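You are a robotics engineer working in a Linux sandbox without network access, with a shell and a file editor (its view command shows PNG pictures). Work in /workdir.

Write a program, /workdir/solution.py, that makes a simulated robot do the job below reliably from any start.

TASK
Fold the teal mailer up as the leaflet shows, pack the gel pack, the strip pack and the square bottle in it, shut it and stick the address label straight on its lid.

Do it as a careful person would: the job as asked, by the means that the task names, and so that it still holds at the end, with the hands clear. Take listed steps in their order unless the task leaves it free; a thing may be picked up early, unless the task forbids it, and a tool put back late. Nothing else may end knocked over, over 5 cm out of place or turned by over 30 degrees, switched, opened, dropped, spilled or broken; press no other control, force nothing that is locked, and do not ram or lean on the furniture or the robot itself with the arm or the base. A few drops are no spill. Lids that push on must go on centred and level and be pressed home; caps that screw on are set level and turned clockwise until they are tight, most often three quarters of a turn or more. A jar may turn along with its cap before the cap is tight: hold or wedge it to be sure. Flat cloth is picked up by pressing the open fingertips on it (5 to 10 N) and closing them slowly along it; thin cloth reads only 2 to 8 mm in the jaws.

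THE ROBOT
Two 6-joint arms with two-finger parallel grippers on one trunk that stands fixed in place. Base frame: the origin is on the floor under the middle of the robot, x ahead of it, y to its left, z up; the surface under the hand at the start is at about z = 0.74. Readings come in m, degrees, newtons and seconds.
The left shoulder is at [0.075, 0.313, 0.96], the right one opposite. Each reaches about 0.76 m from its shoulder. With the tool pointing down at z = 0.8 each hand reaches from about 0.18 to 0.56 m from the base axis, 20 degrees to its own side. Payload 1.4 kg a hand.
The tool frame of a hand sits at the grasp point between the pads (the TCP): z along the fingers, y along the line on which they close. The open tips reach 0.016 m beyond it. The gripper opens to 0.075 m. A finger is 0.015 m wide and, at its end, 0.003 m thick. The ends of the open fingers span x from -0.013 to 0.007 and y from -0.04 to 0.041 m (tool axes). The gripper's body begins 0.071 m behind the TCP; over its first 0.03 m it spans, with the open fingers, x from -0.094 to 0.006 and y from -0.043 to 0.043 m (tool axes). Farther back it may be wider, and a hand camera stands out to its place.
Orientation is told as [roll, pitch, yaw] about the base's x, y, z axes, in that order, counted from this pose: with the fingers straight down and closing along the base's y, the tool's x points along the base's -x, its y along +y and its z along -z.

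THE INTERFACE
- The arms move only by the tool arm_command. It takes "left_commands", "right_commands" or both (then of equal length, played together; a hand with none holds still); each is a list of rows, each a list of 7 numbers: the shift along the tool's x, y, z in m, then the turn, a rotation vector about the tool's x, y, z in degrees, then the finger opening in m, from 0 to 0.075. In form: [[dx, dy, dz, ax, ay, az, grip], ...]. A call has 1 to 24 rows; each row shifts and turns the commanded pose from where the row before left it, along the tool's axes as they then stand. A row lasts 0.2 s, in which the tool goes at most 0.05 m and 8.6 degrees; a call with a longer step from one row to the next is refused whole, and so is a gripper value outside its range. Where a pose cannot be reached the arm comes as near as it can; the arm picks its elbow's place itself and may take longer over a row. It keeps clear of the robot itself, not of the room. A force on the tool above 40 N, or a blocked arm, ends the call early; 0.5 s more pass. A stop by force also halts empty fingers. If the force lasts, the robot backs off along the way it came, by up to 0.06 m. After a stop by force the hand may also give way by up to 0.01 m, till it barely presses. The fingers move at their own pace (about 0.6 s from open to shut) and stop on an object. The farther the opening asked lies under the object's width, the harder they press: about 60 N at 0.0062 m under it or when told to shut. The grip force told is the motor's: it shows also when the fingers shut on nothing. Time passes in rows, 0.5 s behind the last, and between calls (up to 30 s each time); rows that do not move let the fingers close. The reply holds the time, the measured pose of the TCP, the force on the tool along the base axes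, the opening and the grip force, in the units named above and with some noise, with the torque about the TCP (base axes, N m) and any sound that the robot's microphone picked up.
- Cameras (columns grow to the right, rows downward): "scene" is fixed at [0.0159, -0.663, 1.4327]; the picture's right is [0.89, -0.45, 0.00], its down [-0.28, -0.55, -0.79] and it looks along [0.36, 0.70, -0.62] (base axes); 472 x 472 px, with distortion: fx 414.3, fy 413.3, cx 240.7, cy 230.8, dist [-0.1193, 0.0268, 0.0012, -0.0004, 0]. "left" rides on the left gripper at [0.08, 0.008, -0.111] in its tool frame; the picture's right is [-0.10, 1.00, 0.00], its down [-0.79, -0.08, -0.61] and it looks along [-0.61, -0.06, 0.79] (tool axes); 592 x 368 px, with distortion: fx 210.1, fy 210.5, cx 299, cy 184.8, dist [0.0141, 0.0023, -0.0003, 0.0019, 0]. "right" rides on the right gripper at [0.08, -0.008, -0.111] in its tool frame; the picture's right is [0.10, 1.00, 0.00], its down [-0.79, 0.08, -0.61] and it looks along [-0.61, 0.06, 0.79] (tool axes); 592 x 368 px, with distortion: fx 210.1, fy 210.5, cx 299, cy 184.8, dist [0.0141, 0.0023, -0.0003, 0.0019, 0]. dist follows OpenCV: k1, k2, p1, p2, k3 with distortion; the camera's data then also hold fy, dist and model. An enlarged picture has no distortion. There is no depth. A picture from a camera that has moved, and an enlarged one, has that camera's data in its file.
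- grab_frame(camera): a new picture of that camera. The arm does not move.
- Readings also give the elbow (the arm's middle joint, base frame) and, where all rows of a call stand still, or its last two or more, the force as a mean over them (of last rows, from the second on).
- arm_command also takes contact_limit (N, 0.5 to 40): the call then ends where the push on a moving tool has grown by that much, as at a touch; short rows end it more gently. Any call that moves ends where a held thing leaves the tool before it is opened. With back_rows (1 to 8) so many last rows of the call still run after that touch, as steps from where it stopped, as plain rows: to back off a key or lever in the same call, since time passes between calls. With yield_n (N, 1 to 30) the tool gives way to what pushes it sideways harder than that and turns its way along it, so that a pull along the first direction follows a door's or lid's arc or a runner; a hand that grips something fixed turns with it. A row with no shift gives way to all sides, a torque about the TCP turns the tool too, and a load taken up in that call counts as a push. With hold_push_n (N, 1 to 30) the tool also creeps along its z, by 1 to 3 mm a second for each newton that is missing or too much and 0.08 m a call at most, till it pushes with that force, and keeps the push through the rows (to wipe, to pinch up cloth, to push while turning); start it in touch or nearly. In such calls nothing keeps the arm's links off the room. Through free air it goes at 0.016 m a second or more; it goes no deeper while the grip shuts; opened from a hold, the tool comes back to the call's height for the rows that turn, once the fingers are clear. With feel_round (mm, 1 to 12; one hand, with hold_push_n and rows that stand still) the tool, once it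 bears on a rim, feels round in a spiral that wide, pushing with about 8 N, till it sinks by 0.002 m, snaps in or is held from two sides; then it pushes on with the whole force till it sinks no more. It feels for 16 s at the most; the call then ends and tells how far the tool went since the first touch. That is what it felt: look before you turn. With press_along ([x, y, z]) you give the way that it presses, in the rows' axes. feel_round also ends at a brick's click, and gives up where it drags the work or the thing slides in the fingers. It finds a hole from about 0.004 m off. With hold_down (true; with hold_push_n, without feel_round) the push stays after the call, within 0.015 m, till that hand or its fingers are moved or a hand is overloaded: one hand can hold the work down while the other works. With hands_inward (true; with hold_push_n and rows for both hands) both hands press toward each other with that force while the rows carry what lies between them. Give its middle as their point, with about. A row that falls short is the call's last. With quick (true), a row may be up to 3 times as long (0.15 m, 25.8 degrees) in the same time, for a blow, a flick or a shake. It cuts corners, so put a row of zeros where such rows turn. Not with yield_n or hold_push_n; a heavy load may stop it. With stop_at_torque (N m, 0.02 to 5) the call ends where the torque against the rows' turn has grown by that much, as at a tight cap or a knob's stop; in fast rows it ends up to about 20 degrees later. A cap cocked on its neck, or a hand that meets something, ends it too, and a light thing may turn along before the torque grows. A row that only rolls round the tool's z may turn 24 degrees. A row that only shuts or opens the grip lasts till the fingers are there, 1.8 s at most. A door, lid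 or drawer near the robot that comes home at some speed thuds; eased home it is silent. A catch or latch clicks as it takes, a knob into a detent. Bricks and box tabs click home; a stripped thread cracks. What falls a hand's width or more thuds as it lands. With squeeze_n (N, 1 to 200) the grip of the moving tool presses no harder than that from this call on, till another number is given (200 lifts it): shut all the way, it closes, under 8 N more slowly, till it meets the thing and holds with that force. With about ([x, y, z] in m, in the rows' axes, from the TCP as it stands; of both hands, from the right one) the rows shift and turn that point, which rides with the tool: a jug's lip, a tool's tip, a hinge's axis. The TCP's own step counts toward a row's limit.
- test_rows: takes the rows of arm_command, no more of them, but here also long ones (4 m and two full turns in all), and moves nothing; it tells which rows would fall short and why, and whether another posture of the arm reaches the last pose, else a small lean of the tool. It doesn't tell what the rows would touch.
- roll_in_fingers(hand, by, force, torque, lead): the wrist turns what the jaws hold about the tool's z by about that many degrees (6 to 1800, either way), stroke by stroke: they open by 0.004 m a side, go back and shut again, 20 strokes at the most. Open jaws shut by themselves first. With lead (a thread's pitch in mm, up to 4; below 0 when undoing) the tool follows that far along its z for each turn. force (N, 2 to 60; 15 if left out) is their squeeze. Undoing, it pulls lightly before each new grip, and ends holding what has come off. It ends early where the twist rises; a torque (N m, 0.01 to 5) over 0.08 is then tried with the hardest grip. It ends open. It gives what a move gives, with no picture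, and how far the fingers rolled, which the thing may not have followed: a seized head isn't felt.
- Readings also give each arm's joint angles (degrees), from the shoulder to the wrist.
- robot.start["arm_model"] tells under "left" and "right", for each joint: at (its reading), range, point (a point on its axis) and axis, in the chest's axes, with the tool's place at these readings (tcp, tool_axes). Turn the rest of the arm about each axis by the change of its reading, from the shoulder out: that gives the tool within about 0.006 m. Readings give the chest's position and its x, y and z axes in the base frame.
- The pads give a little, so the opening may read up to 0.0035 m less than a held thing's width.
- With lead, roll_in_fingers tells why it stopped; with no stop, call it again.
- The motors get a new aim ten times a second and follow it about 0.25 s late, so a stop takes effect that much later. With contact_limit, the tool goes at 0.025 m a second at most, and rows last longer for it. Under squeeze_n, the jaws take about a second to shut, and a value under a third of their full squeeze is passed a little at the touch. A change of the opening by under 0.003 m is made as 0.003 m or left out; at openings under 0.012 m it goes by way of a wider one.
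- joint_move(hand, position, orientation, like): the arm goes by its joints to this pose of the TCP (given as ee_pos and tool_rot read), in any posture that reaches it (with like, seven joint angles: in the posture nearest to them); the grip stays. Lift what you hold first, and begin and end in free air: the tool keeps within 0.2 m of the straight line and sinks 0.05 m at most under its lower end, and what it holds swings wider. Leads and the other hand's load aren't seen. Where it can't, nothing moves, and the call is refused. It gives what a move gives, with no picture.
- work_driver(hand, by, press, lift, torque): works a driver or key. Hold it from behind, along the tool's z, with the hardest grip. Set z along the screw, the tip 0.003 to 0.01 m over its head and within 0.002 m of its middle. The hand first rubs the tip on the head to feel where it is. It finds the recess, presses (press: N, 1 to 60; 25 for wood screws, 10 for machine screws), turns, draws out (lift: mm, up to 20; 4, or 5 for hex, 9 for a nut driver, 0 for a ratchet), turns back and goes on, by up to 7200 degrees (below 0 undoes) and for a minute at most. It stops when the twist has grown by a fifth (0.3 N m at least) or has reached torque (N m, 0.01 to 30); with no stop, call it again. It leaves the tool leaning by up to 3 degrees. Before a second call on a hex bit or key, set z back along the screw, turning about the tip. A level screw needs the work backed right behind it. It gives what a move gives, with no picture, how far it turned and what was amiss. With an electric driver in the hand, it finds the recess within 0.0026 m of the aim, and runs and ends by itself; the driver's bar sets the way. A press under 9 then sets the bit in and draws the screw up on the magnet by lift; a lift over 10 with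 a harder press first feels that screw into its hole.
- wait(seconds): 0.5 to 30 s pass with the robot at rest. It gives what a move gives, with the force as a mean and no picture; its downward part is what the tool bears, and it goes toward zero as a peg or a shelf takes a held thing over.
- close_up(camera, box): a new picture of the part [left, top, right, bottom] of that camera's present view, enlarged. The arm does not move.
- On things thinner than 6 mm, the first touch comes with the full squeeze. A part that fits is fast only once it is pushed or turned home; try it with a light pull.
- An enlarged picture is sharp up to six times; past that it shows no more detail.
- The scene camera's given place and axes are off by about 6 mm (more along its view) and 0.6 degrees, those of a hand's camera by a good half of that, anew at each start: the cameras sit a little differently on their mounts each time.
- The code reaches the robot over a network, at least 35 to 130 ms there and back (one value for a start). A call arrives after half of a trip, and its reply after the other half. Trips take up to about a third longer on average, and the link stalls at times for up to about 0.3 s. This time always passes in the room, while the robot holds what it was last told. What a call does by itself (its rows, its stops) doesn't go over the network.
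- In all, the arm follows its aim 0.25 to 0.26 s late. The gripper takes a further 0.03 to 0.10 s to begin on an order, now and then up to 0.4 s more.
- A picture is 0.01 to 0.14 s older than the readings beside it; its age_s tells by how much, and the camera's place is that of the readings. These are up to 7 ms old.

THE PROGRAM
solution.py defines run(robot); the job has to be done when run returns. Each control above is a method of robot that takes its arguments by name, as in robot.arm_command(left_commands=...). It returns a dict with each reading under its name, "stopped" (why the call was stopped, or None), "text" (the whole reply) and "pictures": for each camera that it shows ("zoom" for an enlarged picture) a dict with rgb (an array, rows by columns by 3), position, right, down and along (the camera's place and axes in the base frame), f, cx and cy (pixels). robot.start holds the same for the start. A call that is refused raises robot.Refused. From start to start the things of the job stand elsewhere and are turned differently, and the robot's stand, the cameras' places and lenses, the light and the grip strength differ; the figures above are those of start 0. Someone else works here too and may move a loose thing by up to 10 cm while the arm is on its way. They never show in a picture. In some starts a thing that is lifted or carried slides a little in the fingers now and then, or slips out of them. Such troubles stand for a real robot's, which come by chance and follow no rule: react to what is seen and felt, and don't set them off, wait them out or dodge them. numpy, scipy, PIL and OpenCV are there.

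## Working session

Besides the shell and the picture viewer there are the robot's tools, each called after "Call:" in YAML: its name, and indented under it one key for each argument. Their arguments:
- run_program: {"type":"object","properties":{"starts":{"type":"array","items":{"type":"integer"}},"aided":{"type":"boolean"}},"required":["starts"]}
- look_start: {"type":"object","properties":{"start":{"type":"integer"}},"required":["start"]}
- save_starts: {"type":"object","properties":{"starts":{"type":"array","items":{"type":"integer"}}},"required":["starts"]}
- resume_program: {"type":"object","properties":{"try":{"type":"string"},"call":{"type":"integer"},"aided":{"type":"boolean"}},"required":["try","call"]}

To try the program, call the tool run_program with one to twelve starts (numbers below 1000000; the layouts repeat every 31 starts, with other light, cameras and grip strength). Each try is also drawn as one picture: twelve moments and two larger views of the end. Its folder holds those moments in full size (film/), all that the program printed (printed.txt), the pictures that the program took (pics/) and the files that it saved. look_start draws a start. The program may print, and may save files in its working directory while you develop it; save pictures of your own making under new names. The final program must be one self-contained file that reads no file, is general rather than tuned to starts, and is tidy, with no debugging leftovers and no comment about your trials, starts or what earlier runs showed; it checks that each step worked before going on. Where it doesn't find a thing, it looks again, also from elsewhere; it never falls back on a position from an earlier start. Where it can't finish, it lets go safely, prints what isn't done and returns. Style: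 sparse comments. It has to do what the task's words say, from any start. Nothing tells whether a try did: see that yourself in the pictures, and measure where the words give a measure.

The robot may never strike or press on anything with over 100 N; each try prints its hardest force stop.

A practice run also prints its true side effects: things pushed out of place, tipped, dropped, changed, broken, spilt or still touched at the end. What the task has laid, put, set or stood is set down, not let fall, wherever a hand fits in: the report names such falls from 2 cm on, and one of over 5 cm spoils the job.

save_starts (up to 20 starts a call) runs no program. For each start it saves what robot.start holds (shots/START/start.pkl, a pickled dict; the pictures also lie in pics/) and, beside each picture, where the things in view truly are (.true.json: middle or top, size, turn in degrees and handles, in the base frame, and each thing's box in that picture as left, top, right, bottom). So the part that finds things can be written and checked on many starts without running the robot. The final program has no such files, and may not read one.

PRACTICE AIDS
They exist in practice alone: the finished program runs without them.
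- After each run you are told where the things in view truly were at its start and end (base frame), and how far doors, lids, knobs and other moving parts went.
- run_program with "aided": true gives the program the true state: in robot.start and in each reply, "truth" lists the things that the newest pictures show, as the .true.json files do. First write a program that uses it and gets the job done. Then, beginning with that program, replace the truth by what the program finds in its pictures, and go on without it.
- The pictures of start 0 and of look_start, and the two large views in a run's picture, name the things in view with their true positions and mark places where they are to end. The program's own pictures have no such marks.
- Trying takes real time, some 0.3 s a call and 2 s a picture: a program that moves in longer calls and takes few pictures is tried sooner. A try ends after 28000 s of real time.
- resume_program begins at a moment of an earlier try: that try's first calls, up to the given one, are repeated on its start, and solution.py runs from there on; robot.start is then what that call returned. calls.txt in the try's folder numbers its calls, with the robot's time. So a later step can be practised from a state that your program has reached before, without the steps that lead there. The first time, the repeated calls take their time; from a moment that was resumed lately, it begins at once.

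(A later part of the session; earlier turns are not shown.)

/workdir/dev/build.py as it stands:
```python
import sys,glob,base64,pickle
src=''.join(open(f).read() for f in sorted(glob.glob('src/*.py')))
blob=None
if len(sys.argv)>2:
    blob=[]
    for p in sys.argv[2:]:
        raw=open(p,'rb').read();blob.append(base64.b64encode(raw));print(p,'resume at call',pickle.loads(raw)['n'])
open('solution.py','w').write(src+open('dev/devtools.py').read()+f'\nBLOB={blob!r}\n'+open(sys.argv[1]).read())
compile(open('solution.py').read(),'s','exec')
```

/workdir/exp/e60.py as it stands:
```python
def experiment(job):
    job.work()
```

```bash
cd /workdir; grep -n "shows_inside\|lies_outside\|lies_inside" src/*.py dev/*.py; sed -n '/def pack/,/def fill/p' src/h_pack.py; grep -n "def hand_mask" -A14 src/d_sight.py; python3 dev/build.py exp/e60.py
```

```text
src/h_pack.py:212:    def shows_inside(self, name):
src/h_pack.py:223:    def lies_outside(self, name):
src/h_pack.py:255:            inside = not self.holds(name) and self.shows_inside(name)
src/h_pack.py:257:            if inside or done and not self.lies_outside(name):
    def pack(self, name):
        arm, (slot, usual, _) = self.left, SLOTS[name]

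        def packing(flip, lean):
            between = Aim(hand((380, 300, 900), 0), 0)
            aims = self.pick_aims(name, self.places[name], flip, lean) + [between] + self.slot_aims(name, lean)
            return [{arm: aim} for aim in aims]

        for _ in range(5):
            self.set_aside(name, -np.inf)
            flip, lean = self.plan(packing, (usual,), (6,), ((0,), (180,)))
            if not self.pick(name, flip, lean):
                continue
            self.look(self.right, moved=6)
            over, way = self.slot_aims(name, lean)[0].T, self.way_in(name, lean)
            self.go(arm, *joint_line(arm, arm.goal, in_reach(arm, shifted(arm.goal, Z * 35))), speed=120)
            self.travel(arm, Aim(way[0], 0), *way[1:], over, speed=120, rest=1)
            self.look(self.right, moved=8)
            slid = self.slid_in_hand(name, flip) if self.holds(name) else np.inf
            done = abs(slid) < 20
            if done:
                over, T = (aim.T for aim in self.slot_aims(name, lean, slid - np.clip(slid, -2, 2)))
                done = self.lower(name, T, over, shifted(over, -Z * 62), shifted(T, Z * 4))
                if not done:
                    self.go(arm, over)
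            if done:
                self.release(name, self.sight.place @ slot, T, 6.5)
            inside = not self.holds(name) and self.shows_inside(name)
            self.go(arm, *[shifted(T, Z * 15) for T in way[::-1]])
            if inside or done and not self.lies_outside(name):
                return self.note_thing(name, self.sight.place @ slot)
            if not done and not self.put_back(name, flip, lean):
                self.spot(name)
        raise Failure(f'the {name} cannot be packed')

    def fill(self):
173:    def hand_mask(self, shot, grow=5):
174-        mask = np.zeros(shot.teal.shape, 'u1')
175-        for name, (read, width) in shot.hands.items():
176-            T = getattr(self.body, name).to_true(read)
177-            for k, part in enumerate(CASING + fingers(width)):
178-                points = apply(T, part)
179-                if (name != shot.camera or k not in (1, 2, 3)) and apply(inv(shot.T), points)[:, 2].min() > 5:
180-                    cv2.fillConvexPoly(mask, cv2.convexHull(np.clip(shot.project(points), -3e3, 3e3).astype('i4')), 1)
181-        return cv2.dilate(mask, np.ones((grow, grow), 'u1')).astype('f4')
182-
183-    def keep(self, x, P):
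184-        self.x, self.P = x[:self.SIZE].copy(), P[:self.SIZE, :self.SIZE].copy()
185-        for name in SIDE:
186-            getattr(self.body, name).bias = self.x[self.BIAS[name]].copy()
187-
```

Call:
run_program:
  starts: [124,125,129,130,132,133,134,135,136,137,138,139]
  aided: true

```text
start 124: the program ran to its end; ended at 1124 s after 772 calls; force stops 0; side effects: none; picture: runs/135_start124/film.png
truly, at the start (base frame, m): teal mailer middle [0.364, 0.006, 0.741], turned -101.0 degrees; gel pack middle [0.546, 0.207, 0.748], turned 161.0 degrees; teal mailer inside top [0.367, 0.005, 0.743], turned -101.0 degrees; strip pack middle [0.404, 0.346, 0.748], turned -76.0 degrees; square bottle middle [0.312, 0.286, 0.755], turned 113.0 degrees; address label middle [0.407, -0.37, 0.815], turned -76.0 degrees; teal mailer right outer wall middle [0.339, -0.119, 0.741], turned to -0.0 degrees (shut 90.0, open 0.0); teal mailer left wall top middle [0.394, 0.163, 0.741], turned to 0.0 degrees (shut 90.0, open 0.0); teal mailer left inner wall middle [0.4, 0.194, 0.741], turned to 0.0 degrees (shut 90.0, open 0.0); teal mailer right front ear middle [0.261, -0.095, 0.741], turned to -0.0 degrees (shut 90.0, open 0.0); teal mailer left front ear middle [0.306, 0.138, 0.741], turned to -0.0 degrees (shut 90.0, open 0.0); teal mailer left outer wall middle [0.388, 0.131, 0.741], turned to -0.0 degrees (shut 90.0, open 0.0); teal mailer right wall top middle [0.333, -0.151, 0.741], turned to 0.0 degrees (shut 90.0, open 0.0); teal mailer right inner wall middle [0.327, -0.182, 0.741], turned to 0.0 degrees (shut 90.0, open 0.0); teal mailer front wall middle [0.282, 0.022, 0.741], turned to 0.0 degrees (shut 90.0, open 0.0);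 teal mailer right back ear middle [0.421, -0.126, 0.741], turned to 0.0 degrees (shut 90.0, open 0.0)
truly, at the end (base frame, m): teal mailer middle [0.406, -0.004, 0.741], turned -78.0 degrees; address label middle [0.409, -0.026, 0.799], turned -77.0 degrees; label feeder middle [0.443, -0.361, 0.777], turned -76.0 degrees; teal mailer left wall top middle [0.385, 0.089, 0.8], turned to 88.2 degrees (shut 90.0, open 0.0); teal mailer left front ear middle [0.355, 0.082, 0.769], turned to 89.5 degrees (shut 90.0, open 0.0); teal mailer left outer wall middle [0.384, 0.092, 0.771], turned to 89.5 degrees (shut 90.0, open 0.0); teal mailer right wall top middle [0.426, -0.097, 0.8], turned to 79.4 degrees (shut 90.0, open 0.0); teal mailer right front ear middle [0.396, -0.104, 0.769], turned to 89.5 degrees (shut 90.0, open 0.0); teal mailer left inner wall middle [0.386, 0.085, 0.771], turned to 91.1 degrees (shut 90.0, open 0.0); teal mailer left lid wing middle [0.389, 0.076, 0.777], turned to 103.3 degrees (shut 90.0, open 0.0); teal mailer right outer wall middle [0.427, -0.1, 0.771], turned to 89.6 degrees (shut 90.0, open 0.0); teal mailer right inner wall middle [0.425, -0.093, 0.772], turned to 99.8 degrees (shut 90.0, open 0.0); teal mailer front wall middle [0.353, -0.016, 0.77], turned to 89.3 degrees (shut 90.0, open 0.0); teal mailer tuck flap middle [0.355, -0.015, 0.769], turned to 88.1 degrees (shut 90.0, open 0.0); teal mailer lid middle [0.406, -0.004, 0.797], turned to 91.4 degrees (shut 90.0, open 0.0); teal mailer back wall middle [0.458, 0.007, 0.771], turned to 91.1 degrees (shut 90.0, open 0.0)
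truly, parts that move: teal mailer right outer wall turns from 90 (shut) to 0 (open) degrees: -0 at the start, -0.4 to 90.5 on the way, 89.6 at the end; teal mailer left wall top turns from 90 (shut) to 0 (open) degrees: 0 at the start, -0.1 to 99.3 on the way, 88.2 at the end; teal mailer left inner wall turns from 90 (shut) to 0 (open) degrees: 0 at the start, 0 to 107.3 on the way, 91.1 at the end; teal mailer right front ear turns from 90 (shut) to 0 (open) degrees: -0 at the start, -54.7 to 142.1 on the way, 89.5 at the end; teal mailer left front ear turns from 90 (shut) to 0 (open) degrees: -0 at the start, -54.7 to 160.4 on the way, 89.5 at the end; teal mailer left outer wall turns from 90 (shut) to 0 (open) degrees: -0 at the start, -0 to 90.5 on the way, 89.5 at the end; teal mailer right wall top turns from 90 (shut) to 0 (open) degrees: 0 at the start, 0 to 98.4 on the way, 79.4 at the end; teal mailer right inner wall turns from 90 (shut) to 0 (open) degrees: 0 at the start, 0 to 109.6 on the way, 99.8 at the end
The mailer is folded, packed, shut and labelled.

start 125: the program ran to its end; ended at 414 s after 255 calls; force stops 0; side effects: none; picture: runs/135_start125/film.png
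truly, at the start (base frame, m): teal mailer middle [0.447, 0.064, 0.741], turned -68.0 degrees; gel pack middle [0.645, 0.327, 0.748], turned 159.0 degrees; teal mailer inside top [0.45, 0.065, 0.743], turned -68.0 degrees; strip pack middle [0.534, 0.384, 0.748], turned 103.0 degrees; square bottle middle [0.447, 0.461, 0.755], turned -31.0 degrees; address label middle [0.402, -0.277, 0.815], turned -102.0 degrees; teal mailer front wall middle [0.37, 0.033, 0.741], turned to 0.0 degrees (shut 90.0, open 0.0); teal mailer right front ear middle [0.415, -0.077, 0.741], turned to -0.0 degrees (shut 90.0, open 0.0); teal mailer left front ear middle [0.327, 0.143, 0.741], turned to -0.0 degrees (shut 90.0, open 0.0); teal mailer right outer wall middle [0.494, -0.055, 0.741], turned to -0.0 degrees (shut 90.0, open 0.0); teal mailer left outer wall middle [0.399, 0.182, 0.741], turned to -0.0 degrees (shut 90.0, open 0.0); teal mailer right wall top middle [0.506, -0.085, 0.741], turned to 0.0 degrees (shut 90.0, open 0.0); manifold lid middle [0.393, 0.824, 0.765], turned -90.0 degrees; teal mailer left wall top middle [0.387, 0.212, 0.741], turned to 0.0 degrees (shut 90.0, open 0.0); teal mailer right inner wall middle [0.518, -0.114, 0.741], turned to 0.0 degrees (shut 90.0, open 0.0); teal mailer back wall middle [0.524, 0.095, 0.741], turned to -0.0 degrees (shut 90.0, open 0.0)
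truly, at the end (base frame, m): teal mailer middle [0.407, 0.142, 0.741], turned -86.0 degrees; gel pack middle [0.492, 0.532, 0.748], turned 149.0 degrees; teal mailer inside top [0.411, 0.142, 0.743], turned -86.0 degrees; strip pack middle [0.534, 0.384, 0.748], turned 103.0 degrees; square bottle middle [0.447, 0.461, 0.755], turned -31.0 degrees; address label middle [0.401, -0.279, 0.815], turned -101.0 degrees; teal mailer left lid wing middle [0.455, 0.254, 0.853], turned to 0.4 degrees (shut 90.0, open 0.0); teal mailer left front ear middle [0.333, 0.254, 0.769], turned to -24.4 degrees (shut 90.0, open 0.0); teal mailer tuck flap middle [0.464, 0.146, 0.93], turned to -0.0 degrees (shut 90.0, open 0.0); label feeder middle [0.437, -0.286, 0.777], turned -101.0 degrees; teal mailer left wall top middle [0.395, 0.302, 0.742], turned to 0.1 degrees (shut 90.0, open 0.0); teal mailer left outer wall middle [0.397, 0.269, 0.742], turned to 0.6 degrees (shut 90.0, open 0.0); teal mailer left inner wall middle [0.393, 0.333, 0.743], turned to 0.1 degrees (shut 90.0, open 0.0); teal mailer lid middle [0.463, 0.146, 0.852], turned to 0.4 degrees (shut 90.0, open 0.0); teal mailer left back ear middle [0.453, 0.264, 0.769], turned to -0.3 degrees (shut 90.0, open 0.0); teal mailer front wall middle [0.352, 0.138, 0.77], turned to 88.1 degrees (shut 90.0, open 0.0)
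truly, parts that move: teal mailer front wall turns from 90 (shut) to 0 (open) degrees: 0 at the start, 0 to 154.4 on the way, 88.1 at the end; teal mailer right front ear turns from 90 (shut) to 0 (open) degrees: -0 at the start, -51.9 to 142 on the way, 89.5 at the end; teal mailer left front ear turns from 90 (shut) to 0 (open) degrees: -0 at the start, -51.9 to -0 on the way, -24.4 at the end; teal mailer right outer wall turns from 90 (shut) to 0 (open) degrees: -0 at the start, -0 to 90.5 on the way, 89.5 at the end; teal mailer left outer wall turns from 90 (shut) to 0 (open) degrees: -0 at the start, -0 to 0.7 on the way, 0.6 at the end; teal mailer right wall top turns from 90 (shut) to 0 (open) degrees: 0 at the start, 0 to 98.7 on the way, 84.2 at the end; teal mailer left wall top turns from 90 (shut) to 0 (open) degrees: 0 at the start, 0 to 0.1 on the way, 0.1 at the end; teal mailer right inner wall turns from 90 (shut) to 0 (open) degrees: 0 at the start, 0 to 109.3 on the way, 95.1 at the end
Stopped: the left arm cannot reach far enough. Not done: fold the side walls, pack, fold the lid in, see that it is shut, stick the label straight.

start 129: the program ran to its end; ended at 1034 s after 641 calls; force stops 0; side effects: none; picture: runs/135_start129/film.png
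truly, at the start (base frame, m): teal mailer middle [0.388, -0.03, 0.741], turned -84.0 degrees; gel pack middle [0.594, 0.108, 0.751], turned 61.0 degrees; teal mailer inside top [0.392, -0.03, 0.743], turned -84.0 degrees; strip pack middle [0.484, 0.29, 0.748], turned 140.0 degrees; square bottle middle [0.401, 0.182, 0.758], turned -91.0 degrees; address label middle [0.555, -0.413, 0.815], turned -98.0 degrees; teal mailer left inner wall middle [0.367, 0.16, 0.741], turned to -0.0 degrees (shut 90.0, open 0.0); teal mailer left wall top middle [0.371, 0.129, 0.741], turned to -0.0 degrees (shut 90.0, open 0.0); teal mailer left outer wall middle [0.374, 0.097, 0.741], turned to -0.0 degrees (shut 90.0, open 0.0); teal mailer left front ear middle [0.294, 0.079, 0.741], turned to -0.0 degrees (shut 90.0, open 0.0); teal mailer left back ear middle [0.456, 0.097, 0.742], turned to 0.0 degrees (shut 90.0, open 0.0); teal mailer front wall middle [0.306, -0.039, 0.741], turned to 0.0 degrees (shut 90.0, open 0.0); teal mailer right front ear middle [0.319, -0.157, 0.742], turned to -0.0 degrees (shut 90.0, open 0.0); teal mailer left lid wing middle [0.54, 0.095, 0.741], turned to -0.0 degrees (shut 90.0, open 0.0); teal mailer back wall middle [0.471, -0.021, 0.741], turned to -0.0 degrees (shut 90.0, open 0.0); teal mailer right outer wall middle [0.402, -0.157, 0.742], turned to -0.0 degrees (shut 90.0, open 0.0)
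truly, at the end (base frame, m): teal mailer middle [0.407, 0.005, 0.741], turned -82.0 degrees; address label middle [0.409, -0.017, 0.799], turned -82.0 degrees; teal mailer left wall top middle [0.393, 0.099, 0.799], turned to 93.6 degrees (shut 90.0, open 0.0); teal mailer right wall top middle [0.42, -0.089, 0.799], turned to 91.8 degrees (shut 90.0, open 0.0); teal mailer right front ear middle [0.39, -0.094, 0.769], turned to 89.5 degrees (shut 90.0, open 0.0); teal mailer left front ear middle [0.363, 0.095, 0.769], turned to 89.5 degrees (shut 90.0, open 0.0); teal mailer left outer wall middle [0.393, 0.102, 0.771], turned to 89.5 degrees (shut 90.0, open 0.0); teal mailer left inner wall middle [0.394, 0.095, 0.771], turned to 85.7 degrees (shut 90.0, open 0.0); teal mailer right outer wall middle [0.421, -0.093, 0.771], turned to 89.5 degrees (shut 90.0, open 0.0); teal mailer left lid wing middle [0.396, 0.086, 0.777], turned to 103.2 degrees (shut 90.0, open 0.0); teal mailer right inner wall middle [0.42, -0.086, 0.771], turned to 87.5 degrees (shut 90.0, open 0.0); teal mailer front wall middle [0.353, -0.003, 0.77], turned to 89.2 degrees (shut 90.0, open 0.0); teal mailer tuck flap middle [0.356, -0.002, 0.769], turned to 88.2 degrees (shut 90.0, open 0.0); teal mailer lid middle [0.407, 0.005, 0.797], turned to 91.3 degrees (shut 90.0, open 0.0); label feeder middle [0.591, -0.418, 0.777], turned -100.0 degrees; teal mailer back wall middle [0.46, 0.013, 0.771], turned to 91.2 degrees (shut 90.0, open 0.0)
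truly, parts that move: teal mailer left inner wall turns from 90 (shut) to 0 (open) degrees: -0 at the start, -0 to 100.2 on the way, 85.7 at the end; teal mailer left wall top turns from 90 (shut) to 0 (open) degrees: -0 at the start, -0.1 to 99.3 on the way, 93.6 at the end; teal mailer left outer wall turns from 90 (shut) to 0 (open) degrees: -0 at the start, -0 to 90.5 on the way, 89.5 at the end; teal mailer left front ear turns from 90 (shut) to 0 (open) degrees: -0 at the start, -51.3 to 160.8 on the way, 89.5 at the end; teal mailer left back ear turns from 90 (shut) to 0 (open) degrees: 0 at the start, 0 to 150.3 on the way, 89.5 at the end; teal mailer front wall turns from 90 (shut) to 0 (open) degrees: 0 at the start, 0 to 154.2 on the way, 89.2 at the end; teal mailer right front ear turns from 90 (shut) to 0 (open) degrees: -0 at the start, -51.3 to 140.4 on the way, 89.5 at the end; teal mailer left lid wing turns from 90 (shut) to 0 (open) degrees: -0 at the start, -0.7 to 172 on the way, 103.2 at the end
The mailer is folded, packed, shut and labelled.

start 130: the program ran to its end; ended at 973 s after 637 calls; force stops 0; side effects: none; picture: runs/135_start130/film.png
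truly, at the start (base frame, m): teal mailer middle [0.43, -0.059, 0.741], turned -93.0 degrees; gel pack middle [0.517, 0.254, 0.748], turned 119.0 degrees; teal mailer inside top [0.434, -0.059, 0.743], turned -93.0 degrees; strip pack middle [0.413, 0.264, 0.748], turned 61.0 degrees; square bottle middle [0.606, 0.359, 0.755], turned 9.0 degrees; address label middle [0.503, -0.371, 0.815], turned -95.0 degrees; teal mailer front wall middle [0.348, -0.055, 0.741], turned to -0.0 degrees (shut 90.0, open 0.0); teal mailer right front ear middle [0.343, -0.173, 0.741], turned to -0.0 degrees (shut 90.0, open 0.0); teal mailer left front ear middle [0.354, 0.064, 0.741], turned to -0.0 degrees (shut 90.0, open 0.0); teal mailer right outer wall middle [0.424, -0.186, 0.741], turned to -0.0 degrees (shut 90.0, open 0.0); teal mailer right wall top middle [0.422, -0.218, 0.741], turned to 0.0 degrees (shut 90.0, open 0.0); teal mailer left outer wall middle [0.436, 0.069, 0.741], turned to -0.0 degrees (shut 90.0, open 0.0); teal mailer back wall middle [0.513, -0.063, 0.741], turned to -0.0 degrees (shut 90.0, open 0.0); manifold lid middle [0.443, 0.724, 0.765], turned -90.0 degrees; teal mailer right inner wall middle [0.421, -0.25, 0.741], turned to 0.0 degrees (shut 90.0, open 0.0); teal mailer left wall top middle [0.438, 0.101, 0.741], turned to 0.0 degrees (shut 90.0, open 0.0)
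truly, at the end (base frame, m): teal mailer middle [0.4, -0.005, 0.741], turned -89.0 degrees; address label middle [0.402, -0.027, 0.799], turned -89.0 degrees; teal mailer right wall top middle [0.401, -0.1, 0.799], turned to 91.7 degrees (shut 90.0, open 0.0); teal mailer left wall top middle [0.399, 0.09, 0.8], turned to 86.6 degrees (shut 90.0, open 0.0); teal mailer right front ear middle [0.371, -0.1, 0.769], turned to 89.5 degrees (shut 90.0, open 0.0); teal mailer left front ear middle [0.369, 0.09, 0.769], turned to 89.5 degrees (shut 90.0, open 0.0); teal mailer right outer wall middle [0.401, -0.104, 0.771], turned to 89.5 degrees (shut 90.0, open 0.0); teal mailer right inner wall middle [0.401, -0.096, 0.771], turned to 87.6 degrees (shut 90.0, open 0.0); teal mailer left outer wall middle [0.399, 0.094, 0.771], turned to 89.5 degrees (shut 90.0, open 0.0); teal mailer left inner wall middle [0.4, 0.086, 0.771], turned to 92.7 degrees (shut 90.0, open 0.0); teal mailer left lid wing middle [0.4, 0.077, 0.777], turned to 103.3 degrees (shut 90.0, open 0.0); label feeder middle [0.54, -0.374, 0.777], turned -95.0 degrees; teal mailer front wall middle [0.346, -0.005, 0.77], turned to 89.3 degrees (shut 90.0, open 0.0); teal mailer lid middle [0.401, -0.005, 0.797], turned to 91.4 degrees (shut 90.0, open 0.0); teal mailer tuck flap middle [0.349, -0.005, 0.769], turned to 88.1 degrees (shut 90.0, open 0.0); teal mailer back wall middle [0.454, -0.005, 0.771], turned to 91.1 degrees (shut 90.0, open 0.0)
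truly, parts that move: teal mailer front wall turns from 90 (shut) to 0 (open) degrees: -0 at the start, -0 to 154.2 on the way, 89.3 at the end; teal mailer right front ear turns from 90 (shut) to 0 (open) degrees: -0 at the start, -51.1 to 141 on the way, 89.5 at the end; teal mailer left front ear turns from 90 (shut) to 0 (open) degrees: -0 at the start, -51.1 to 160.5 on the way, 89.5 at the end; teal mailer right outer wall turns from 90 (shut) to 0 (open) degrees: -0 at the start, -0 to 90.5 on the way, 89.5 at the end; teal mailer right wall top turns from 90 (shut) to 0 (open) degrees: 0 at the start, 0 to 98.5 on the way, 91.7 at the end; teal mailer left outer wall turns from 90 (shut) to 0 (open) degrees: -0 at the start, -0.1 to 90.5 on the way, 89.5 at the end; teal mailer back wall turns from 90 (shut) to 0 (open) degrees: -0 at the start, -1.2 to 131.1 on the way, 91.1 at the end; teal mailer right inner wall turns from 90 (shut) to 0 (open) degrees: 0 at the start, 0 to 107.7 on the way, 87.6 at the end
The mailer is folded, packed, shut and labelled.

start 132: the program ran to its end; ended at 1021 s after 667 calls; force stops 0; side effects: none; picture: runs/135_start132/film.png
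truly, at the start (base frame, m): teal mailer middle [0.306, 0.038, 0.741], turned -103.0 degrees; gel pack middle [0.53, 0.139, 0.75], turned -23.0 degrees; teal mailer inside top [0.31, 0.037, 0.743], turned -103.0 degrees; strip pack middle [0.548, 0.256, 0.748], turned -48.0 degrees; square bottle middle [0.305, 0.366, 0.755], turned 125.0 degrees; address label middle [0.378, -0.392, 0.815], turned -59.0 degrees; teal mailer right back ear middle [0.358, -0.097, 0.741], turned to -0.0 degrees (shut 90.0, open 0.0); teal mailer left inner wall middle [0.35, 0.224, 0.741], turned to -0.0 degrees (shut 90.0, open 0.0); teal mailer right outer wall middle [0.277, -0.087, 0.741], turned to 0.0 degrees (shut 90.0, open 0.0); teal mailer left wall top middle [0.343, 0.193, 0.741], turned to -0.0 degrees (shut 90.0, open 0.0); teal mailer right wall top middle [0.269, -0.118, 0.741], turned to 0.0 degrees (shut 90.0, open 0.0); teal mailer left outer wall middle [0.335, 0.162, 0.741], turned to -0.0 degrees (shut 90.0, open 0.0); teal mailer right inner wall middle [0.262, -0.149, 0.741], turned to 0.0 degrees (shut 90.0, open 0.0); teal mailer left front ear middle [0.254, 0.172, 0.741], turned to -0.0 degrees (shut 90.0, open 0.0); teal mailer right lid wing middle [0.442, -0.106, 0.741], turned to 0.0 degrees (shut 90.0, open 0.0); teal mailer right front ear middle [0.2, -0.059, 0.741], turned to 0.0 degrees (shut 90.0, open 0.0)
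truly, at the end (base frame, m): teal mailer middle [0.426, -0.003, 0.741], turned -78.0 degrees; address label middle [0.43, -0.023, 0.799], turned -78.0 degrees; label feeder middle [0.41, -0.373, 0.777], turned -59.0 degrees; teal mailer left wall top middle [0.405, 0.09, 0.8], turned to 87.0 degrees (shut 90.0, open 0.0); teal mailer left front ear middle [0.375, 0.083, 0.769], turned to 89.5 degrees (shut 90.0, open 0.0); teal mailer left outer wall middle [0.405, 0.093, 0.771], turned to 89.5 degrees (shut 90.0, open 0.0); teal mailer left inner wall middle [0.406, 0.086, 0.771], turned to 92.3 degrees (shut 90.0, open 0.0); teal mailer right wall top middle [0.446, -0.096, 0.8], turned to 88.6 degrees (shut 90.0, open 0.0); teal mailer right front ear middle [0.416, -0.103, 0.769], turned to 89.5 degrees (shut 90.0, open 0.0); teal mailer left lid wing middle [0.409, 0.077, 0.777], turned to 103.2 degrees (shut 90.0, open 0.0); teal mailer right outer wall middle [0.447, -0.099, 0.771], turned to 89.5 degrees (shut 90.0, open 0.0); teal mailer right inner wall middle [0.445, -0.093, 0.771], turned to 90.7 degrees (shut 90.0, open 0.0); teal mailer front wall middle [0.373, -0.015, 0.77], turned to 89.3 degrees (shut 90.0, open 0.0); teal mailer tuck flap middle [0.376, -0.014, 0.769], turned to 88.1 degrees (shut 90.0, open 0.0); teal mailer lid middle [0.426, -0.003, 0.797], turned to 91.4 degrees (shut 90.0, open 0.0); teal mailer back wall middle [0.478, 0.008, 0.771], turned to 91.1 degrees (shut 90.0, open 0.0)
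truly, parts that move: teal mailer right back ear turns from 90 (shut) to 0 (open) degrees: -0 at the start, -0 to 149.6 on the way, 89.5 at the end; teal mailer left inner wall turns from 90 (shut) to 0 (open) degrees: -0 at the start, -0 to 109.5 on the way, 92.3 at the end; teal mailer right outer wall turns from 90 (shut) to 0 (open) degrees: 0 at the start, 0 to 90.5 on the way, 89.5 at the end; teal mailer left wall top turns from 90 (shut) to 0 (open) degrees: -0 at the start, -0 to 98.3 on the way, 87 at the end; teal mailer right wall top turns from 90 (shut) to 0 (open) degrees: 0 at the start, 0 to 99 on the way, 88.6 at the end; teal mailer left outer wall turns from 90 (shut) to 0 (open) degrees: -0 at the start, -0 to 90.5 on the way, 89.5 at the end; teal mailer right inner wall turns from 90 (shut) to 0 (open) degrees: 0 at the start, 0 to 109.3 on the way, 90.7 at the end; teal mailer left front ear turns from 90 (shut) to 0 (open) degrees: -0 at the start, -49.5 to 160.4 on the way, 89.5 at the end
The mailer is folded, packed, shut and labelled.

start 133: the program ran to its end; ended at 963 s after 642 calls; force stops 0; side effects: none; picture: runs/135_start133/film.png
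truly, at the start (base frame, m): teal mailer middle [0.445, 0.014, 0.741], turned -60.0 degrees; gel pack middle [0.564, 0.258, 0.75], turned 93.0 degrees; teal mailer inside top [0.449, 0.016, 0.743], turned -60.0 degrees; strip pack middle [0.435, 0.327, 0.748], turned -3.0 degrees; square bottle middle [0.344, 0.281, 0.755], turned 99.0 degrees; address label middle [0.645, -0.225, 0.815], turned -93.0 degrees; teal mailer right front ear middle [0.435, -0.13, 0.741], turned to -0.0 degrees (shut 90.0, open 0.0); manifold lid middle [0.393, 0.774, 0.765], turned -90.0 degrees; teal mailer right inner wall middle [0.542, -0.151, 0.741], turned to 0.0 degrees (shut 90.0, open 0.0); teal mailer right wall top middle [0.526, -0.124, 0.741], turned to 0.0 degrees (shut 90.0, open 0.0); teal mailer right outer wall middle [0.51, -0.096, 0.741], turned to -0.0 degrees (shut 90.0, open 0.0); teal mailer front wall middle [0.374, -0.028, 0.741], turned to 0.0 degrees (shut 90.0, open 0.0); teal mailer left inner wall middle [0.348, 0.179, 0.741], turned to -0.0 degrees (shut 90.0, open 0.0)
truly, at the end (base frame, m): teal mailer middle [0.383, 0.001, 0.741], turned -86.0 degrees; address label middle [0.382, -0.016, 0.799], turned -86.0 degrees; teal mailer right wall top middle [0.389, -0.094, 0.8], turned to 84.7 degrees (shut 90.0, open 0.0); teal mailer right front ear middle [0.358, -0.096, 0.769], turned to 89.5 degrees (shut 90.0, open 0.0); teal mailer left wall top middle [0.377, 0.096, 0.8], turned to 90.0 degrees (shut 90.0, open 0.0); teal mailer right outer wall middle [0.389, -0.097, 0.771], turned to 89.5 degrees (shut 90.0, open 0.0); teal mailer right inner wall middle [0.388, -0.09, 0.772], turned to 94.6 degrees (shut 90.0, open 0.0); teal mailer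 left front ear middle [0.346, 0.094, 0.769], turned to 89.5 degrees (shut 90.0, open 0.0); teal mailer left outer wall middle [0.376, 0.099, 0.771], turned to 89.5 degrees (shut 90.0, open 0.0); teal mailer left inner wall middle [0.377, 0.092, 0.771], turned to 89.3 degrees (shut 90.0, open 0.0); teal mailer left lid wing middle [0.378, 0.083, 0.777], turned to 103.3 degrees (shut 90.0, open 0.0); teal mailer lid middle [0.383, 0.001, 0.797], turned to 91.4 degrees (shut 90.0, open 0.0); teal mailer front wall middle [0.328, -0.002, 0.77], turned to 89.3 degrees (shut 90.0, open 0.0); teal mailer tuck flap middle [0.331, -0.002, 0.769], turned to 88.1 degrees (shut 90.0, open 0.0); teal mailer back wall middle [0.436, 0.005, 0.771], turned to 91.1 degrees (shut 90.0, open 0.0); label feeder middle [0.682, -0.227, 0.777], turned -93.0 degrees
truly, parts that move: teal mailer right front ear turns from 90 (shut) to 0 (open) degrees: -0 at the start, -54.2 to 139.3 on the way, 89.5 at the end; teal mailer right inner wall turns from 90 (shut) to 0 (open) degrees: 0 at the start, 0 to 108.6 on the way, 94.6 at the end; teal mailer right wall top turns from 90 (shut) to 0 (open) degrees: 0 at the start, 0 to 99.1 on the way, 84.7 at the end; teal mailer right outer wall turns from 90 (shut) to 0 (open) degrees: -0 at the start, -0 to 90.5 on the way, 89.5 at the end; teal mailer front wall turns from 90 (shut) to 0 (open) degrees: 0 at the start, 0 to 155.1 on the way, 89.3 at the end; teal mailer left inner wall turns from 90 (shut) to 0 (open) degrees: -0 at the start, -0.1 to 107.5 on the way, 89.3 at the end; teal mailer left wall top turns from 90 (shut) to 0 (open) degrees: -0 at the start, -0.1 to 99.4 on the way, 90 at the end; teal mailer left outer wall turns from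 90 (shut) to 0 (open) degrees: -0 at the start, -0 to 90.5 on the way, 89.5 at the end
The mailer is folded, packed, shut and labelled.

start 134: the program ran to its end; ended at 917 s after 610 calls; force stops 0; side effects: none; picture: runs/135_start134/film.png
truly, at the start (base frame, m): teal mailer middle [0.458, -0.055, 0.742], turned -116.0 degrees; gel pack middle [0.365, 0.315, 0.748], turned 165.0 degrees; teal mailer inside top [0.461, -0.057, 0.743], turned -116.0 degrees; strip pack middle [0.617, 0.219, 0.748], turned 171.0 degrees; square bottle middle [0.438, 0.219, 0.755], turned -21.0 degrees; address label middle [0.502, -0.387, 0.815], turned -74.0 degrees; teal mailer right front ear middle [0.332, -0.125, 0.742], turned to -0.0 degrees (shut 90.0, open 0.0); teal mailer front wall middle [0.383, -0.018, 0.742], turned to -0.0 degrees (shut 90.0, open 0.0); teal mailer right outer wall middle [0.401, -0.169, 0.742], turned to -0.0 degrees (shut 90.0, open 0.0); teal mailer right wall top middle [0.387, -0.198, 0.742], turned to -0.0 degrees (shut 90.0, open 0.0); teal mailer right inner wall middle [0.373, -0.227, 0.742], turned to -0.0 degrees (shut 90.0, open 0.0); teal mailer right back ear middle [0.478, -0.197, 0.742], turned to -0.0 degrees (shut 90.0, open 0.0); teal mailer back wall middle [0.532, -0.092, 0.742], turned to -0.0 degrees (shut 90.0, open 0.0); teal mailer left front ear middle [0.437, 0.087, 0.742], turned to -0.0 degrees (shut 90.0, open 0.0); teal mailer left outer wall middle [0.514, 0.059, 0.742], turned to -0.0 degrees (shut 90.0, open 0.0); teal mailer right lid wing middle [0.558, -0.225, 0.742], turned to -0.0 degrees (shut 90.0, open 0.0)
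truly, at the end (base frame, m): teal mailer middle [0.389, -0.01, 0.741], turned -89.0 degrees; address label middle [0.39, -0.032, 0.799], turned -88.0 degrees; teal mailer right wall top middle [0.39, -0.105, 0.799], turned to 91.5 degrees (shut 90.0, open 0.0); teal mailer left wall top middle [0.388, 0.085, 0.8], turned to 88.2 degrees (shut 90.0, open 0.0); teal mailer right front ear middle [0.36, -0.105, 0.769], turned to 89.5 degrees (shut 90.0, open 0.0); teal mailer left front ear middle [0.358, 0.085, 0.769], turned to 89.5 degrees (shut 90.0, open 0.0); teal mailer right outer wall middle [0.391, -0.108, 0.771], turned to 89.5 degrees (shut 90.0, open 0.0); teal mailer left outer wall middle [0.388, 0.089, 0.771], turned to 89.5 degrees (shut 90.0, open 0.0); teal mailer right inner wall middle [0.39, -0.101, 0.771], turned to 87.8 degrees (shut 90.0, open 0.0); teal mailer left inner wall middle [0.388, 0.082, 0.771], turned to 91.1 degrees (shut 90.0, open 0.0); teal mailer left lid wing middle [0.389, 0.072, 0.777], turned to 103.2 degrees (shut 90.0, open 0.0); label feeder middle [0.538, -0.377, 0.777], turned -74.0 degrees; teal mailer lid middle [0.39, -0.01, 0.797], turned to 91.3 degrees (shut 90.0, open 0.0); teal mailer front wall middle [0.335, -0.01, 0.77], turned to 89.2 degrees (shut 90.0, open 0.0); teal mailer tuck flap middle [0.338, -0.01, 0.769], turned to 88.2 degrees (shut 90.0, open 0.0); teal mailer back wall middle [0.443, -0.009, 0.771], turned to 91.2 degrees (shut 90.0, open 0.0)
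truly, parts that move: teal mailer right front ear turns from 90 (shut) to 0 (open) degrees: -0 at the start, -50.5 to 145.4 on the way, 89.5 at the end; teal mailer front wall turns from 90 (shut) to 0 (open) degrees: -0 at the start, -0 to 154 on the way, 89.2 at the end; teal mailer right outer wall turns from 90 (shut) to 0 (open) degrees: -0 at the start, -0 to 90.4 on the way, 89.5 at the end; teal mailer right wall top turns from 90 (shut) to 0 (open) degrees: -0 at the start, -0 to 99.2 on the way, 91.5 at the end; teal mailer right inner wall turns from 90 (shut) to 0 (open) degrees: -0 at the start, -0 to 108.7 on the way, 87.8 at the end; teal mailer right back ear turns from 90 (shut) to 0 (open) degrees: -0 at the start, -0 to 148.2 on the way, 89.5 at the end; teal mailer back wall turns from 90 (shut) to 0 (open) degrees: -0 at the start, -0.9 to 130.5 on the way, 91.2 at the end; teal mailer left front ear turns from 90 (shut) to 0 (open) degrees: -0 at the start, -50.5 to 158.6 on the way, 89.5 at the end
The mailer is folded, packed, shut and labelled.

start 135: the program ran to its end; ended at 941 s after 621 calls; force stops 0; side effects: none; picture: runs/135_start135/film.png
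truly, at the start (base frame, m): teal mailer middle [0.402, 0.042, 0.741], turned -83.0 degrees; gel pack middle [0.583, 0.184, 0.751], turned 113.0 degrees; teal mailer inside top [0.406, 0.043, 0.743], turned -83.0 degrees; strip pack middle [0.535, 0.328, 0.748], turned -71.0 degrees; square bottle middle [0.415, 0.261, 0.758], turned 93.0 degrees; address label middle [0.413, -0.413, 0.815], turned -115.0 degrees; teal mailer right front ear middle [0.336, -0.086, 0.741], turned to -0.0 degrees (shut 90.0, open 0.0); teal mailer front wall middle [0.32, 0.032, 0.741], turned to -0.0 degrees (shut 90.0, open 0.0); manifold lid middle [0.393, 0.724, 0.765], turned -90.0 degrees; teal mailer right outer wall middle [0.418, -0.084, 0.741], turned to -0.0 degrees (shut 90.0, open 0.0); teal mailer right wall top middle [0.423, -0.116, 0.741], turned to 0.0 degrees (shut 90.0, open 0.0); teal mailer right inner wall middle [0.427, -0.148, 0.741], turned to 0.0 degrees (shut 90.0, open 0.0); teal mailer left front ear middle [0.306, 0.149, 0.741], turned to -0.0 degrees (shut 90.0, open 0.0); teal mailer right back ear middle [0.498, -0.065, 0.741], turned to 0.0 degrees (shut 90.0, open 0.0); teal mailer back wall middle [0.485, 0.053, 0.741], turned to -0.0 degrees (shut 90.0, open 0.0); teal mailer left outer wall middle [0.386, 0.169, 0.741], turned to -0.0 degrees (shut 90.0, open 0.0)
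truly, at the end (base frame, m): teal mailer middle [0.379, -0.003, 0.741], turned -88.0 degrees; address label middle [0.38, -0.027, 0.799], turned -88.0 degrees; teal mailer right wall top middle [0.383, -0.098, 0.8], turned to 90.3 degrees (shut 90.0, open 0.0); teal mailer left wall top middle [0.375, 0.092, 0.799], turned to 92.3 degrees (shut 90.0, open 0.0); teal mailer right front ear middle [0.352, -0.099, 0.769], turned to 89.5 degrees (shut 90.0, open 0.0); label feeder middle [0.447, -0.429, 0.777], turned -115.0 degrees; teal mailer left front ear middle [0.344, 0.091, 0.769], turned to 89.5 degrees (shut 90.0, open 0.0); teal mailer right outer wall middle [0.383, -0.102, 0.771], turned to 89.5 degrees (shut 90.0, open 0.0); teal mailer left outer wall middle [0.375, 0.095, 0.771], turned to 89.5 degrees (shut 90.0, open 0.0); teal mailer right inner wall middle [0.383, -0.094, 0.771], turned to 89.0 degrees (shut 90.0, open 0.0); teal mailer left inner wall middle [0.375, 0.088, 0.771], turned to 87.0 degrees (shut 90.0, open 0.0); teal mailer left lid wing middle [0.376, 0.079, 0.777], turned to 103.2 degrees (shut 90.0, open 0.0); teal mailer lid middle [0.379, -0.003, 0.797], turned to 91.5 degrees (shut 90.0, open 0.0); teal mailer front wall middle [0.325, -0.005, 0.77], turned to 89.3 degrees (shut 90.0, open 0.0); teal mailer tuck flap middle [0.328, -0.005, 0.769], turned to 88.1 degrees (shut 90.0, open 0.0); teal mailer back wall middle [0.432, -0.001, 0.771], turned to 91.1 degrees (shut 90.0, open 0.0)
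truly, parts that move: teal mailer right front ear turns from 90 (shut) to 0 (open) degrees: -0 at the start, -53 to 140.4 on the way, 89.5 at the end; teal mailer front wall turns from 90 (shut) to 0 (open) degrees: -0 at the start, -0 to 154.8 on the way, 89.3 at the end; teal mailer right outer wall turns from 90 (shut) to 0 (open) degrees: -0 at the start, -0.6 to 90.5 on the way, 89.5 at the end; teal mailer right wall top turns from 90 (shut) to 0 (open) degrees: 0 at the start, 0 to 98.4 on the way, 90.3 at the end; teal mailer right inner wall turns from 90 (shut) to 0 (open) degrees: 0 at the start, 0 to 100.1 on the way, 89 at the end; teal mailer left front ear turns from 90 (shut) to 0 (open) degrees: -0 at the start, -53 to 160.4 on the way, 89.5 at the end; teal mailer right back ear turns from 90 (shut) to 0 (open) degrees: 0 at the start, -0.5 to 146.1 on the way, 89.5 at the end; teal mailer back wall turns from 90 (shut) to 0 (open) degrees: -0 at the start, -0.2 to 134.5 on the way, 91.1 at the end
The mailer is folded, packed, shut and labelled.

start 136: the program ran to its end; ended at 1031 s after 668 calls; force stops 0; side effects: none; picture: runs/135_start136/film.png
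truly, at the start (base frame, m): teal mailer middle [0.48, -0.122, 0.741], turned -117.0 degrees; gel pack middle [0.746, 0.212, 0.748], turned -104.0 degrees; teal mailer inside top [0.484, -0.124, 0.743], turned -117.0 degrees; strip pack middle [0.541, 0.177, 0.748], turned -111.0 degrees; square bottle middle [0.542, 0.329, 0.755], turned -148.0 degrees; address label middle [0.474, -0.426, 0.815], turned -120.0 degrees; label feeder middle [0.506, -0.444, 0.777], turned -120.0 degrees; teal mailer right inner wall middle [0.394, -0.294, 0.741], turned to 0.0 degrees (shut 90.0, open 0.0); manifold lid middle [0.443, 0.674, 0.765], turned -90.0 degrees; teal mailer right wall top middle [0.409, -0.265, 0.741], turned to 0.0 degrees (shut 90.0, open 0.0); teal mailer right outer wall middle [0.423, -0.236, 0.741], turned to -0.0 degrees (shut 90.0, open 0.0); teal mailer right front ear middle [0.354, -0.192, 0.741], turned to -0.0 degrees (shut 90.0, open 0.0); teal mailer right back ear middle [0.5, -0.265, 0.741], turned to 0.0 degrees (shut 90.0, open 0.0); stopcock holder middle [0.55, 0.69, 0.748], turned -90.0 degrees; teal mailer right lid wing middle [0.579, -0.293, 0.741], turned to 0.0 degrees (shut 90.0, open 0.0)
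truly, at the end (base frame, m): teal mailer middle [0.392, -0.004, 0.741], turned -92.0 degrees; address label middle [0.391, -0.028, 0.799], turned -93.0 degrees; teal mailer right wall top middle [0.388, -0.099, 0.799], turned to 90.7 degrees (shut 90.0, open 0.0); teal mailer left wall top middle [0.396, 0.091, 0.8], turned to 84.6 degrees (shut 90.0, open 0.0); teal mailer right front ear middle [0.358, -0.098, 0.769], turned to 89.5 degrees (shut 90.0, open 0.0); teal mailer left front ear middle [0.365, 0.092, 0.769], turned to 89.5 degrees (shut 90.0, open 0.0); teal mailer right outer wall middle [0.388, -0.103, 0.771], turned to 89.5 degrees (shut 90.0, open 0.0); teal mailer left outer wall middle [0.396, 0.094, 0.771], turned to 89.5 degrees (shut 90.0, open 0.0); teal mailer right inner wall middle [0.389, -0.096, 0.771], turned to 88.6 degrees (shut 90.0, open 0.0); teal mailer left inner wall middle [0.395, 0.087, 0.772], turned to 94.6 degrees (shut 90.0, open 0.0); teal mailer left lid wing middle [0.396, 0.078, 0.777], turned to 103.3 degrees (shut 90.0, open 0.0); label feeder middle [0.506, -0.444, 0.777], turned -120.0 degrees; teal mailer lid middle [0.392, -0.004, 0.797], turned to 91.3 degrees (shut 90.0, open 0.0); teal mailer front wall middle [0.338, -0.002, 0.77], turned to 89.2 degrees (shut 90.0, open 0.0); teal mailer tuck flap middle [0.341, -0.002, 0.769], turned to 88.3 degrees (shut 90.0, open 0.0); teal mailer back wall middle [0.445, -0.006, 0.771], turned to 91.2 degrees (shut 90.0, open 0.0)
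truly, parts that move: teal mailer right inner wall turns from 90 (shut) to 0 (open) degrees: 0 at the start, 0 to 109.5 on the way, 88.6 at the end; teal mailer right wall top turns from 90 (shut) to 0 (open) degrees: 0 at the start, 0 to 98.3 on the way, 90.7 at the end; teal mailer right outer wall turns from 90 (shut) to 0 (open) degrees: -0 at the start, -0 to 90.5 on the way, 89.5 at the end; teal mailer right front ear turns from 90 (shut) to 0 (open) degrees: -0 at the start, -50.2 to 138.7 on the way, 89.5 at the end; teal mailer right back ear turns from 90 (shut) to 0 (open) degrees: 0 at the start, 0 to 147.7 on the way, 89.5 at the end; teal mailer right lid wing turns from 90 (shut) to 0 (open) degrees: 0 at the start, 0 to 172 on the way, 103.2 at the end; teal mailer front wall turns from 90 (shut) to 0 (open) degrees: 0 at the start, 0 to 153.9 on the way, 89.2 at the end; teal mailer back wall turns from 90 (shut) to 0 (open) degrees: -0 at the start, -1.1 to 131.8 on the way, 91.2 at the end
The mailer is folded, packed, shut and labelled.

start 137: the program ran to its end; ended at 967 s after 627 calls; force stops 0; side effects: none; picture: runs/135_start137/film.png
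truly, at the start (base frame, m): teal mailer middle [0.435, 0.066, 0.741], turned -91.0 degrees; gel pack middle [0.612, 0.172, 0.751], turned 9.0 degrees; teal mailer inside top [0.439, 0.066, 0.743], turned -91.0 degrees; strip pack middle [0.574, 0.297, 0.748], turned -85.0 degrees; square bottle middle [0.378, 0.334, 0.755], turned -178.0 degrees; address label middle [0.402, -0.438, 0.815], turned -76.0 degrees; teal mailer right front ear middle [0.352, -0.052, 0.742], turned to -0.0 degrees (shut 90.0, open 0.0); teal mailer front wall middle [0.352, 0.067, 0.742], turned to -0.0 degrees (shut 90.0, open 0.0); manifold lid middle [0.393, 0.724, 0.765], turned -90.0 degrees; teal mailer right outer wall middle [0.434, -0.062, 0.742], turned to -0.0 degrees (shut 90.0, open 0.0); teal mailer right wall top middle [0.433, -0.094, 0.742], turned to -0.0 degrees (shut 90.0, open 0.0); teal mailer right inner wall middle [0.433, -0.126, 0.742], turned to -0.0 degrees (shut 90.0, open 0.0); teal mailer left front ear middle [0.355, 0.185, 0.741], turned to -0.0 degrees (shut 90.0, open 0.0); teal mailer right back ear middle [0.516, -0.054, 0.741], turned to 0.0 degrees (shut 90.0, open 0.0); stopcock holder middle [0.5, 0.74, 0.748], turned -90.0 degrees; teal mailer back wall middle [0.518, 0.065, 0.741], turned to -0.0 degrees (shut 90.0, open 0.0)
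truly, at the end (base frame, m): teal mailer middle [0.409, -0.01, 0.741], turned -78.0 degrees; address label middle [0.411, -0.03, 0.799], turned -78.0 degrees; label feeder middle [0.438, -0.429, 0.777], turned -76.0 degrees; teal mailer left wall top middle [0.389, 0.083, 0.799], turned to 93.6 degrees (shut 90.0, open 0.0); teal mailer left outer wall middle [0.388, 0.086, 0.771], turned to 89.5 degrees (shut 90.0, open 0.0); teal mailer left front ear middle [0.359, 0.077, 0.769], turned to 89.5 degrees (shut 90.0, open 0.0); teal mailer right wall top middle [0.429, -0.103, 0.8], turned to 88.8 degrees (shut 90.0, open 0.0); teal mailer right front ear middle [0.399, -0.109, 0.769], turned to 89.5 degrees (shut 90.0, open 0.0); teal mailer left inner wall middle [0.39, 0.079, 0.771], turned to 85.7 degrees (shut 90.0, open 0.0); teal mailer left lid wing middle [0.393, 0.071, 0.777], turned to 103.2 degrees (shut 90.0, open 0.0); teal mailer right outer wall middle [0.43, -0.106, 0.771], turned to 89.5 degrees (shut 90.0, open 0.0); teal mailer right inner wall middle [0.428, -0.099, 0.771], turned to 90.5 degrees (shut 90.0, open 0.0); teal mailer front wall middle [0.356, -0.021, 0.77], turned to 89.3 degrees (shut 90.0, open 0.0); teal mailer tuck flap middle [0.359, -0.021, 0.769], turned to 88.1 degrees (shut 90.0, open 0.0); teal mailer lid middle [0.41, -0.01, 0.797], turned to 91.4 degrees (shut 90.0, open 0.0); teal mailer back wall middle [0.461, 0.001, 0.771], turned to 91.1 degrees (shut 90.0, open 0.0)
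truly, parts that move: teal mailer right front ear turns from 90 (shut) to 0 (open) degrees: -0 at the start, -52.7 to 137.3 on the way, 89.5 at the end; teal mailer front wall turns from 90 (shut) to 0 (open) degrees: -0 at the start, -0 to 154.7 on the way, 89.3 at the end; teal mailer right outer wall turns from 90 (shut) to 0 (open) degrees: -0 at the start, -0 to 90.5 on the way, 89.5 at the end; teal mailer right wall top turns from 90 (shut) to 0 (open) degrees: -0 at the start, -0.1 to 99 on the way, 88.8 at the end; teal mailer right inner wall turns from 90 (shut) to 0 (open) degrees: -0 at the start, -0 to 109.4 on the way, 90.5 at the end; teal mailer left front ear turns from 90 (shut) to 0 (open) degrees: -0 at the start, -52.7 to 159.2 on the way, 89.5 at the end; teal mailer right back ear turns from 90 (shut) to 0 (open) degrees: 0 at the start, 0 to 148.3 on the way, 89.5 at the end; teal mailer back wall turns from 90 (shut) to 0 (open) degrees: -0 at the start, -1.1 to 131 on the way, 91.1 at the end
The mailer is folded, packed, shut and labelled.

start 138: the program ran to its end; ended at 1029 s after 653 calls; force stops 0; side effects: none; picture: runs/135_start138/film.png
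truly, at the start (base frame, m): teal mailer middle [0.434, -0.061, 0.741], turned -91.0 degrees; gel pack middle [0.461, 0.218, 0.748], turned -11.0 degrees; teal mailer inside top [0.438, -0.061, 0.743], turned -91.0 degrees; strip pack middle [0.7, 0.185, 0.748], turned -162.0 degrees; square bottle middle [0.574, 0.184, 0.755], turned 133.0 degrees; address label middle [0.658, -0.382, 0.815], turned -76.0 degrees; manifold lid middle [0.443, 0.674, 0.765], turned -90.0 degrees; stopcock holder middle [0.55, 0.69, 0.748], turned -90.0 degrees; teal mailer right inner wall middle [0.43, -0.252, 0.741], turned to 0.0 degrees (shut 90.0, open 0.0); teal mailer right wall top middle [0.431, -0.22, 0.741], turned to 0.0 degrees (shut 90.0, open 0.0); teal mailer right front ear middle [0.35, -0.178, 0.741], turned to -0.0 degrees (shut 90.0, open 0.0); teal mailer right outer wall middle [0.431, -0.188, 0.741], turned to -0.0 degrees (shut 90.0, open 0.0)
truly, at the end (base frame, m): teal mailer middle [0.41, 0.001, 0.741], turned -84.0 degrees; address label middle [0.409, -0.021, 0.799], turned -85.0 degrees; teal mailer left wall top middle [0.4, 0.095, 0.8], turned to 89.6 degrees (shut 90.0, open 0.0); teal mailer right wall top middle [0.419, -0.094, 0.8], turned to 80.1 degrees (shut 90.0, open 0.0); teal mailer right front ear middle [0.389, -0.097, 0.769], turned to 89.5 degrees (shut 90.0, open 0.0); teal mailer left front ear middle [0.369, 0.092, 0.769], turned to 89.5 degrees (shut 90.0, open 0.0); teal mailer left outer wall middle [0.399, 0.099, 0.771], turned to 89.5 degrees (shut 90.0, open 0.0); teal mailer right outer wall middle [0.42, -0.097, 0.771], turned to 89.6 degrees (shut 90.0, open 0.0); teal mailer left inner wall middle [0.4, 0.092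, 0.771], turned to 89.7 degrees (shut 90.0, open 0.0); teal mailer right inner wall middle [0.419, -0.09, 0.772], turned to 99.1 degrees (shut 90.0, open 0.0); teal mailer left lid wing middle [0.402, 0.082, 0.777], turned to 103.2 degrees (shut 90.0, open 0.0); teal mailer front wall middle [0.355, -0.005, 0.77], turned to 89.3 degrees (shut 90.0, open 0.0); teal mailer tuck flap middle [0.358, -0.005, 0.769], turned to 88.2 degrees (shut 90.0, open 0.0); teal mailer lid middle [0.41, 0.001, 0.797], turned to 91.4 degrees (shut 90.0, open 0.0); teal mailer back wall middle [0.463, 0.006, 0.771], turned to 91.1 degrees (shut 90.0, open 0.0); label feeder middle [0.694, -0.373, 0.777], turned -77.0 degrees
truly, parts that move: teal mailer right inner wall turns from 90 (shut) to 0 (open) degrees: 0 at the start, 0 to 109.6 on the way, 99.1 at the end; teal mailer right wall top turns from 90 (shut) to 0 (open) degrees: 0 at the start, 0 to 99.2 on the way, 80.1 at the end; teal mailer right front ear turns from 90 (shut) to 0 (open) degrees: -0 at the start, -47.6 to 141.7 on the way, 89.5 at the end; teal mailer right outer wall turns from 90 (shut) to 0 (open) degrees: -0 at the start, -0 to 90.5 on the way, 89.6 at the end; teal mailer left inner wall turns from 90 (shut) to 0 (open) degrees: 0 at the start, 0 to 108.4 on the way, 89.7 at the end; teal mailer left wall top turns from 90 (shut) to 0 (open) degrees: 0 at the start, 0 to 99 on the way, 89.6 at the end; teal mailer right back ear turns from 90 (shut) to 0 (open) degrees: 0 at the start, -0.1 to 148.3 on the way, 89.5 at the end; teal mailer front wall turns from 90 (shut) to 0 (open) degrees: -0 at the start, -0 to 153.2 on the way, 89.3 at the end
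The mailer is folded, packed, shut and labelled.

start 139: the program ran to its end; ended at 1068 s after 686 calls; force stops 0; side effects: none; picture: runs/135_start139/film.png
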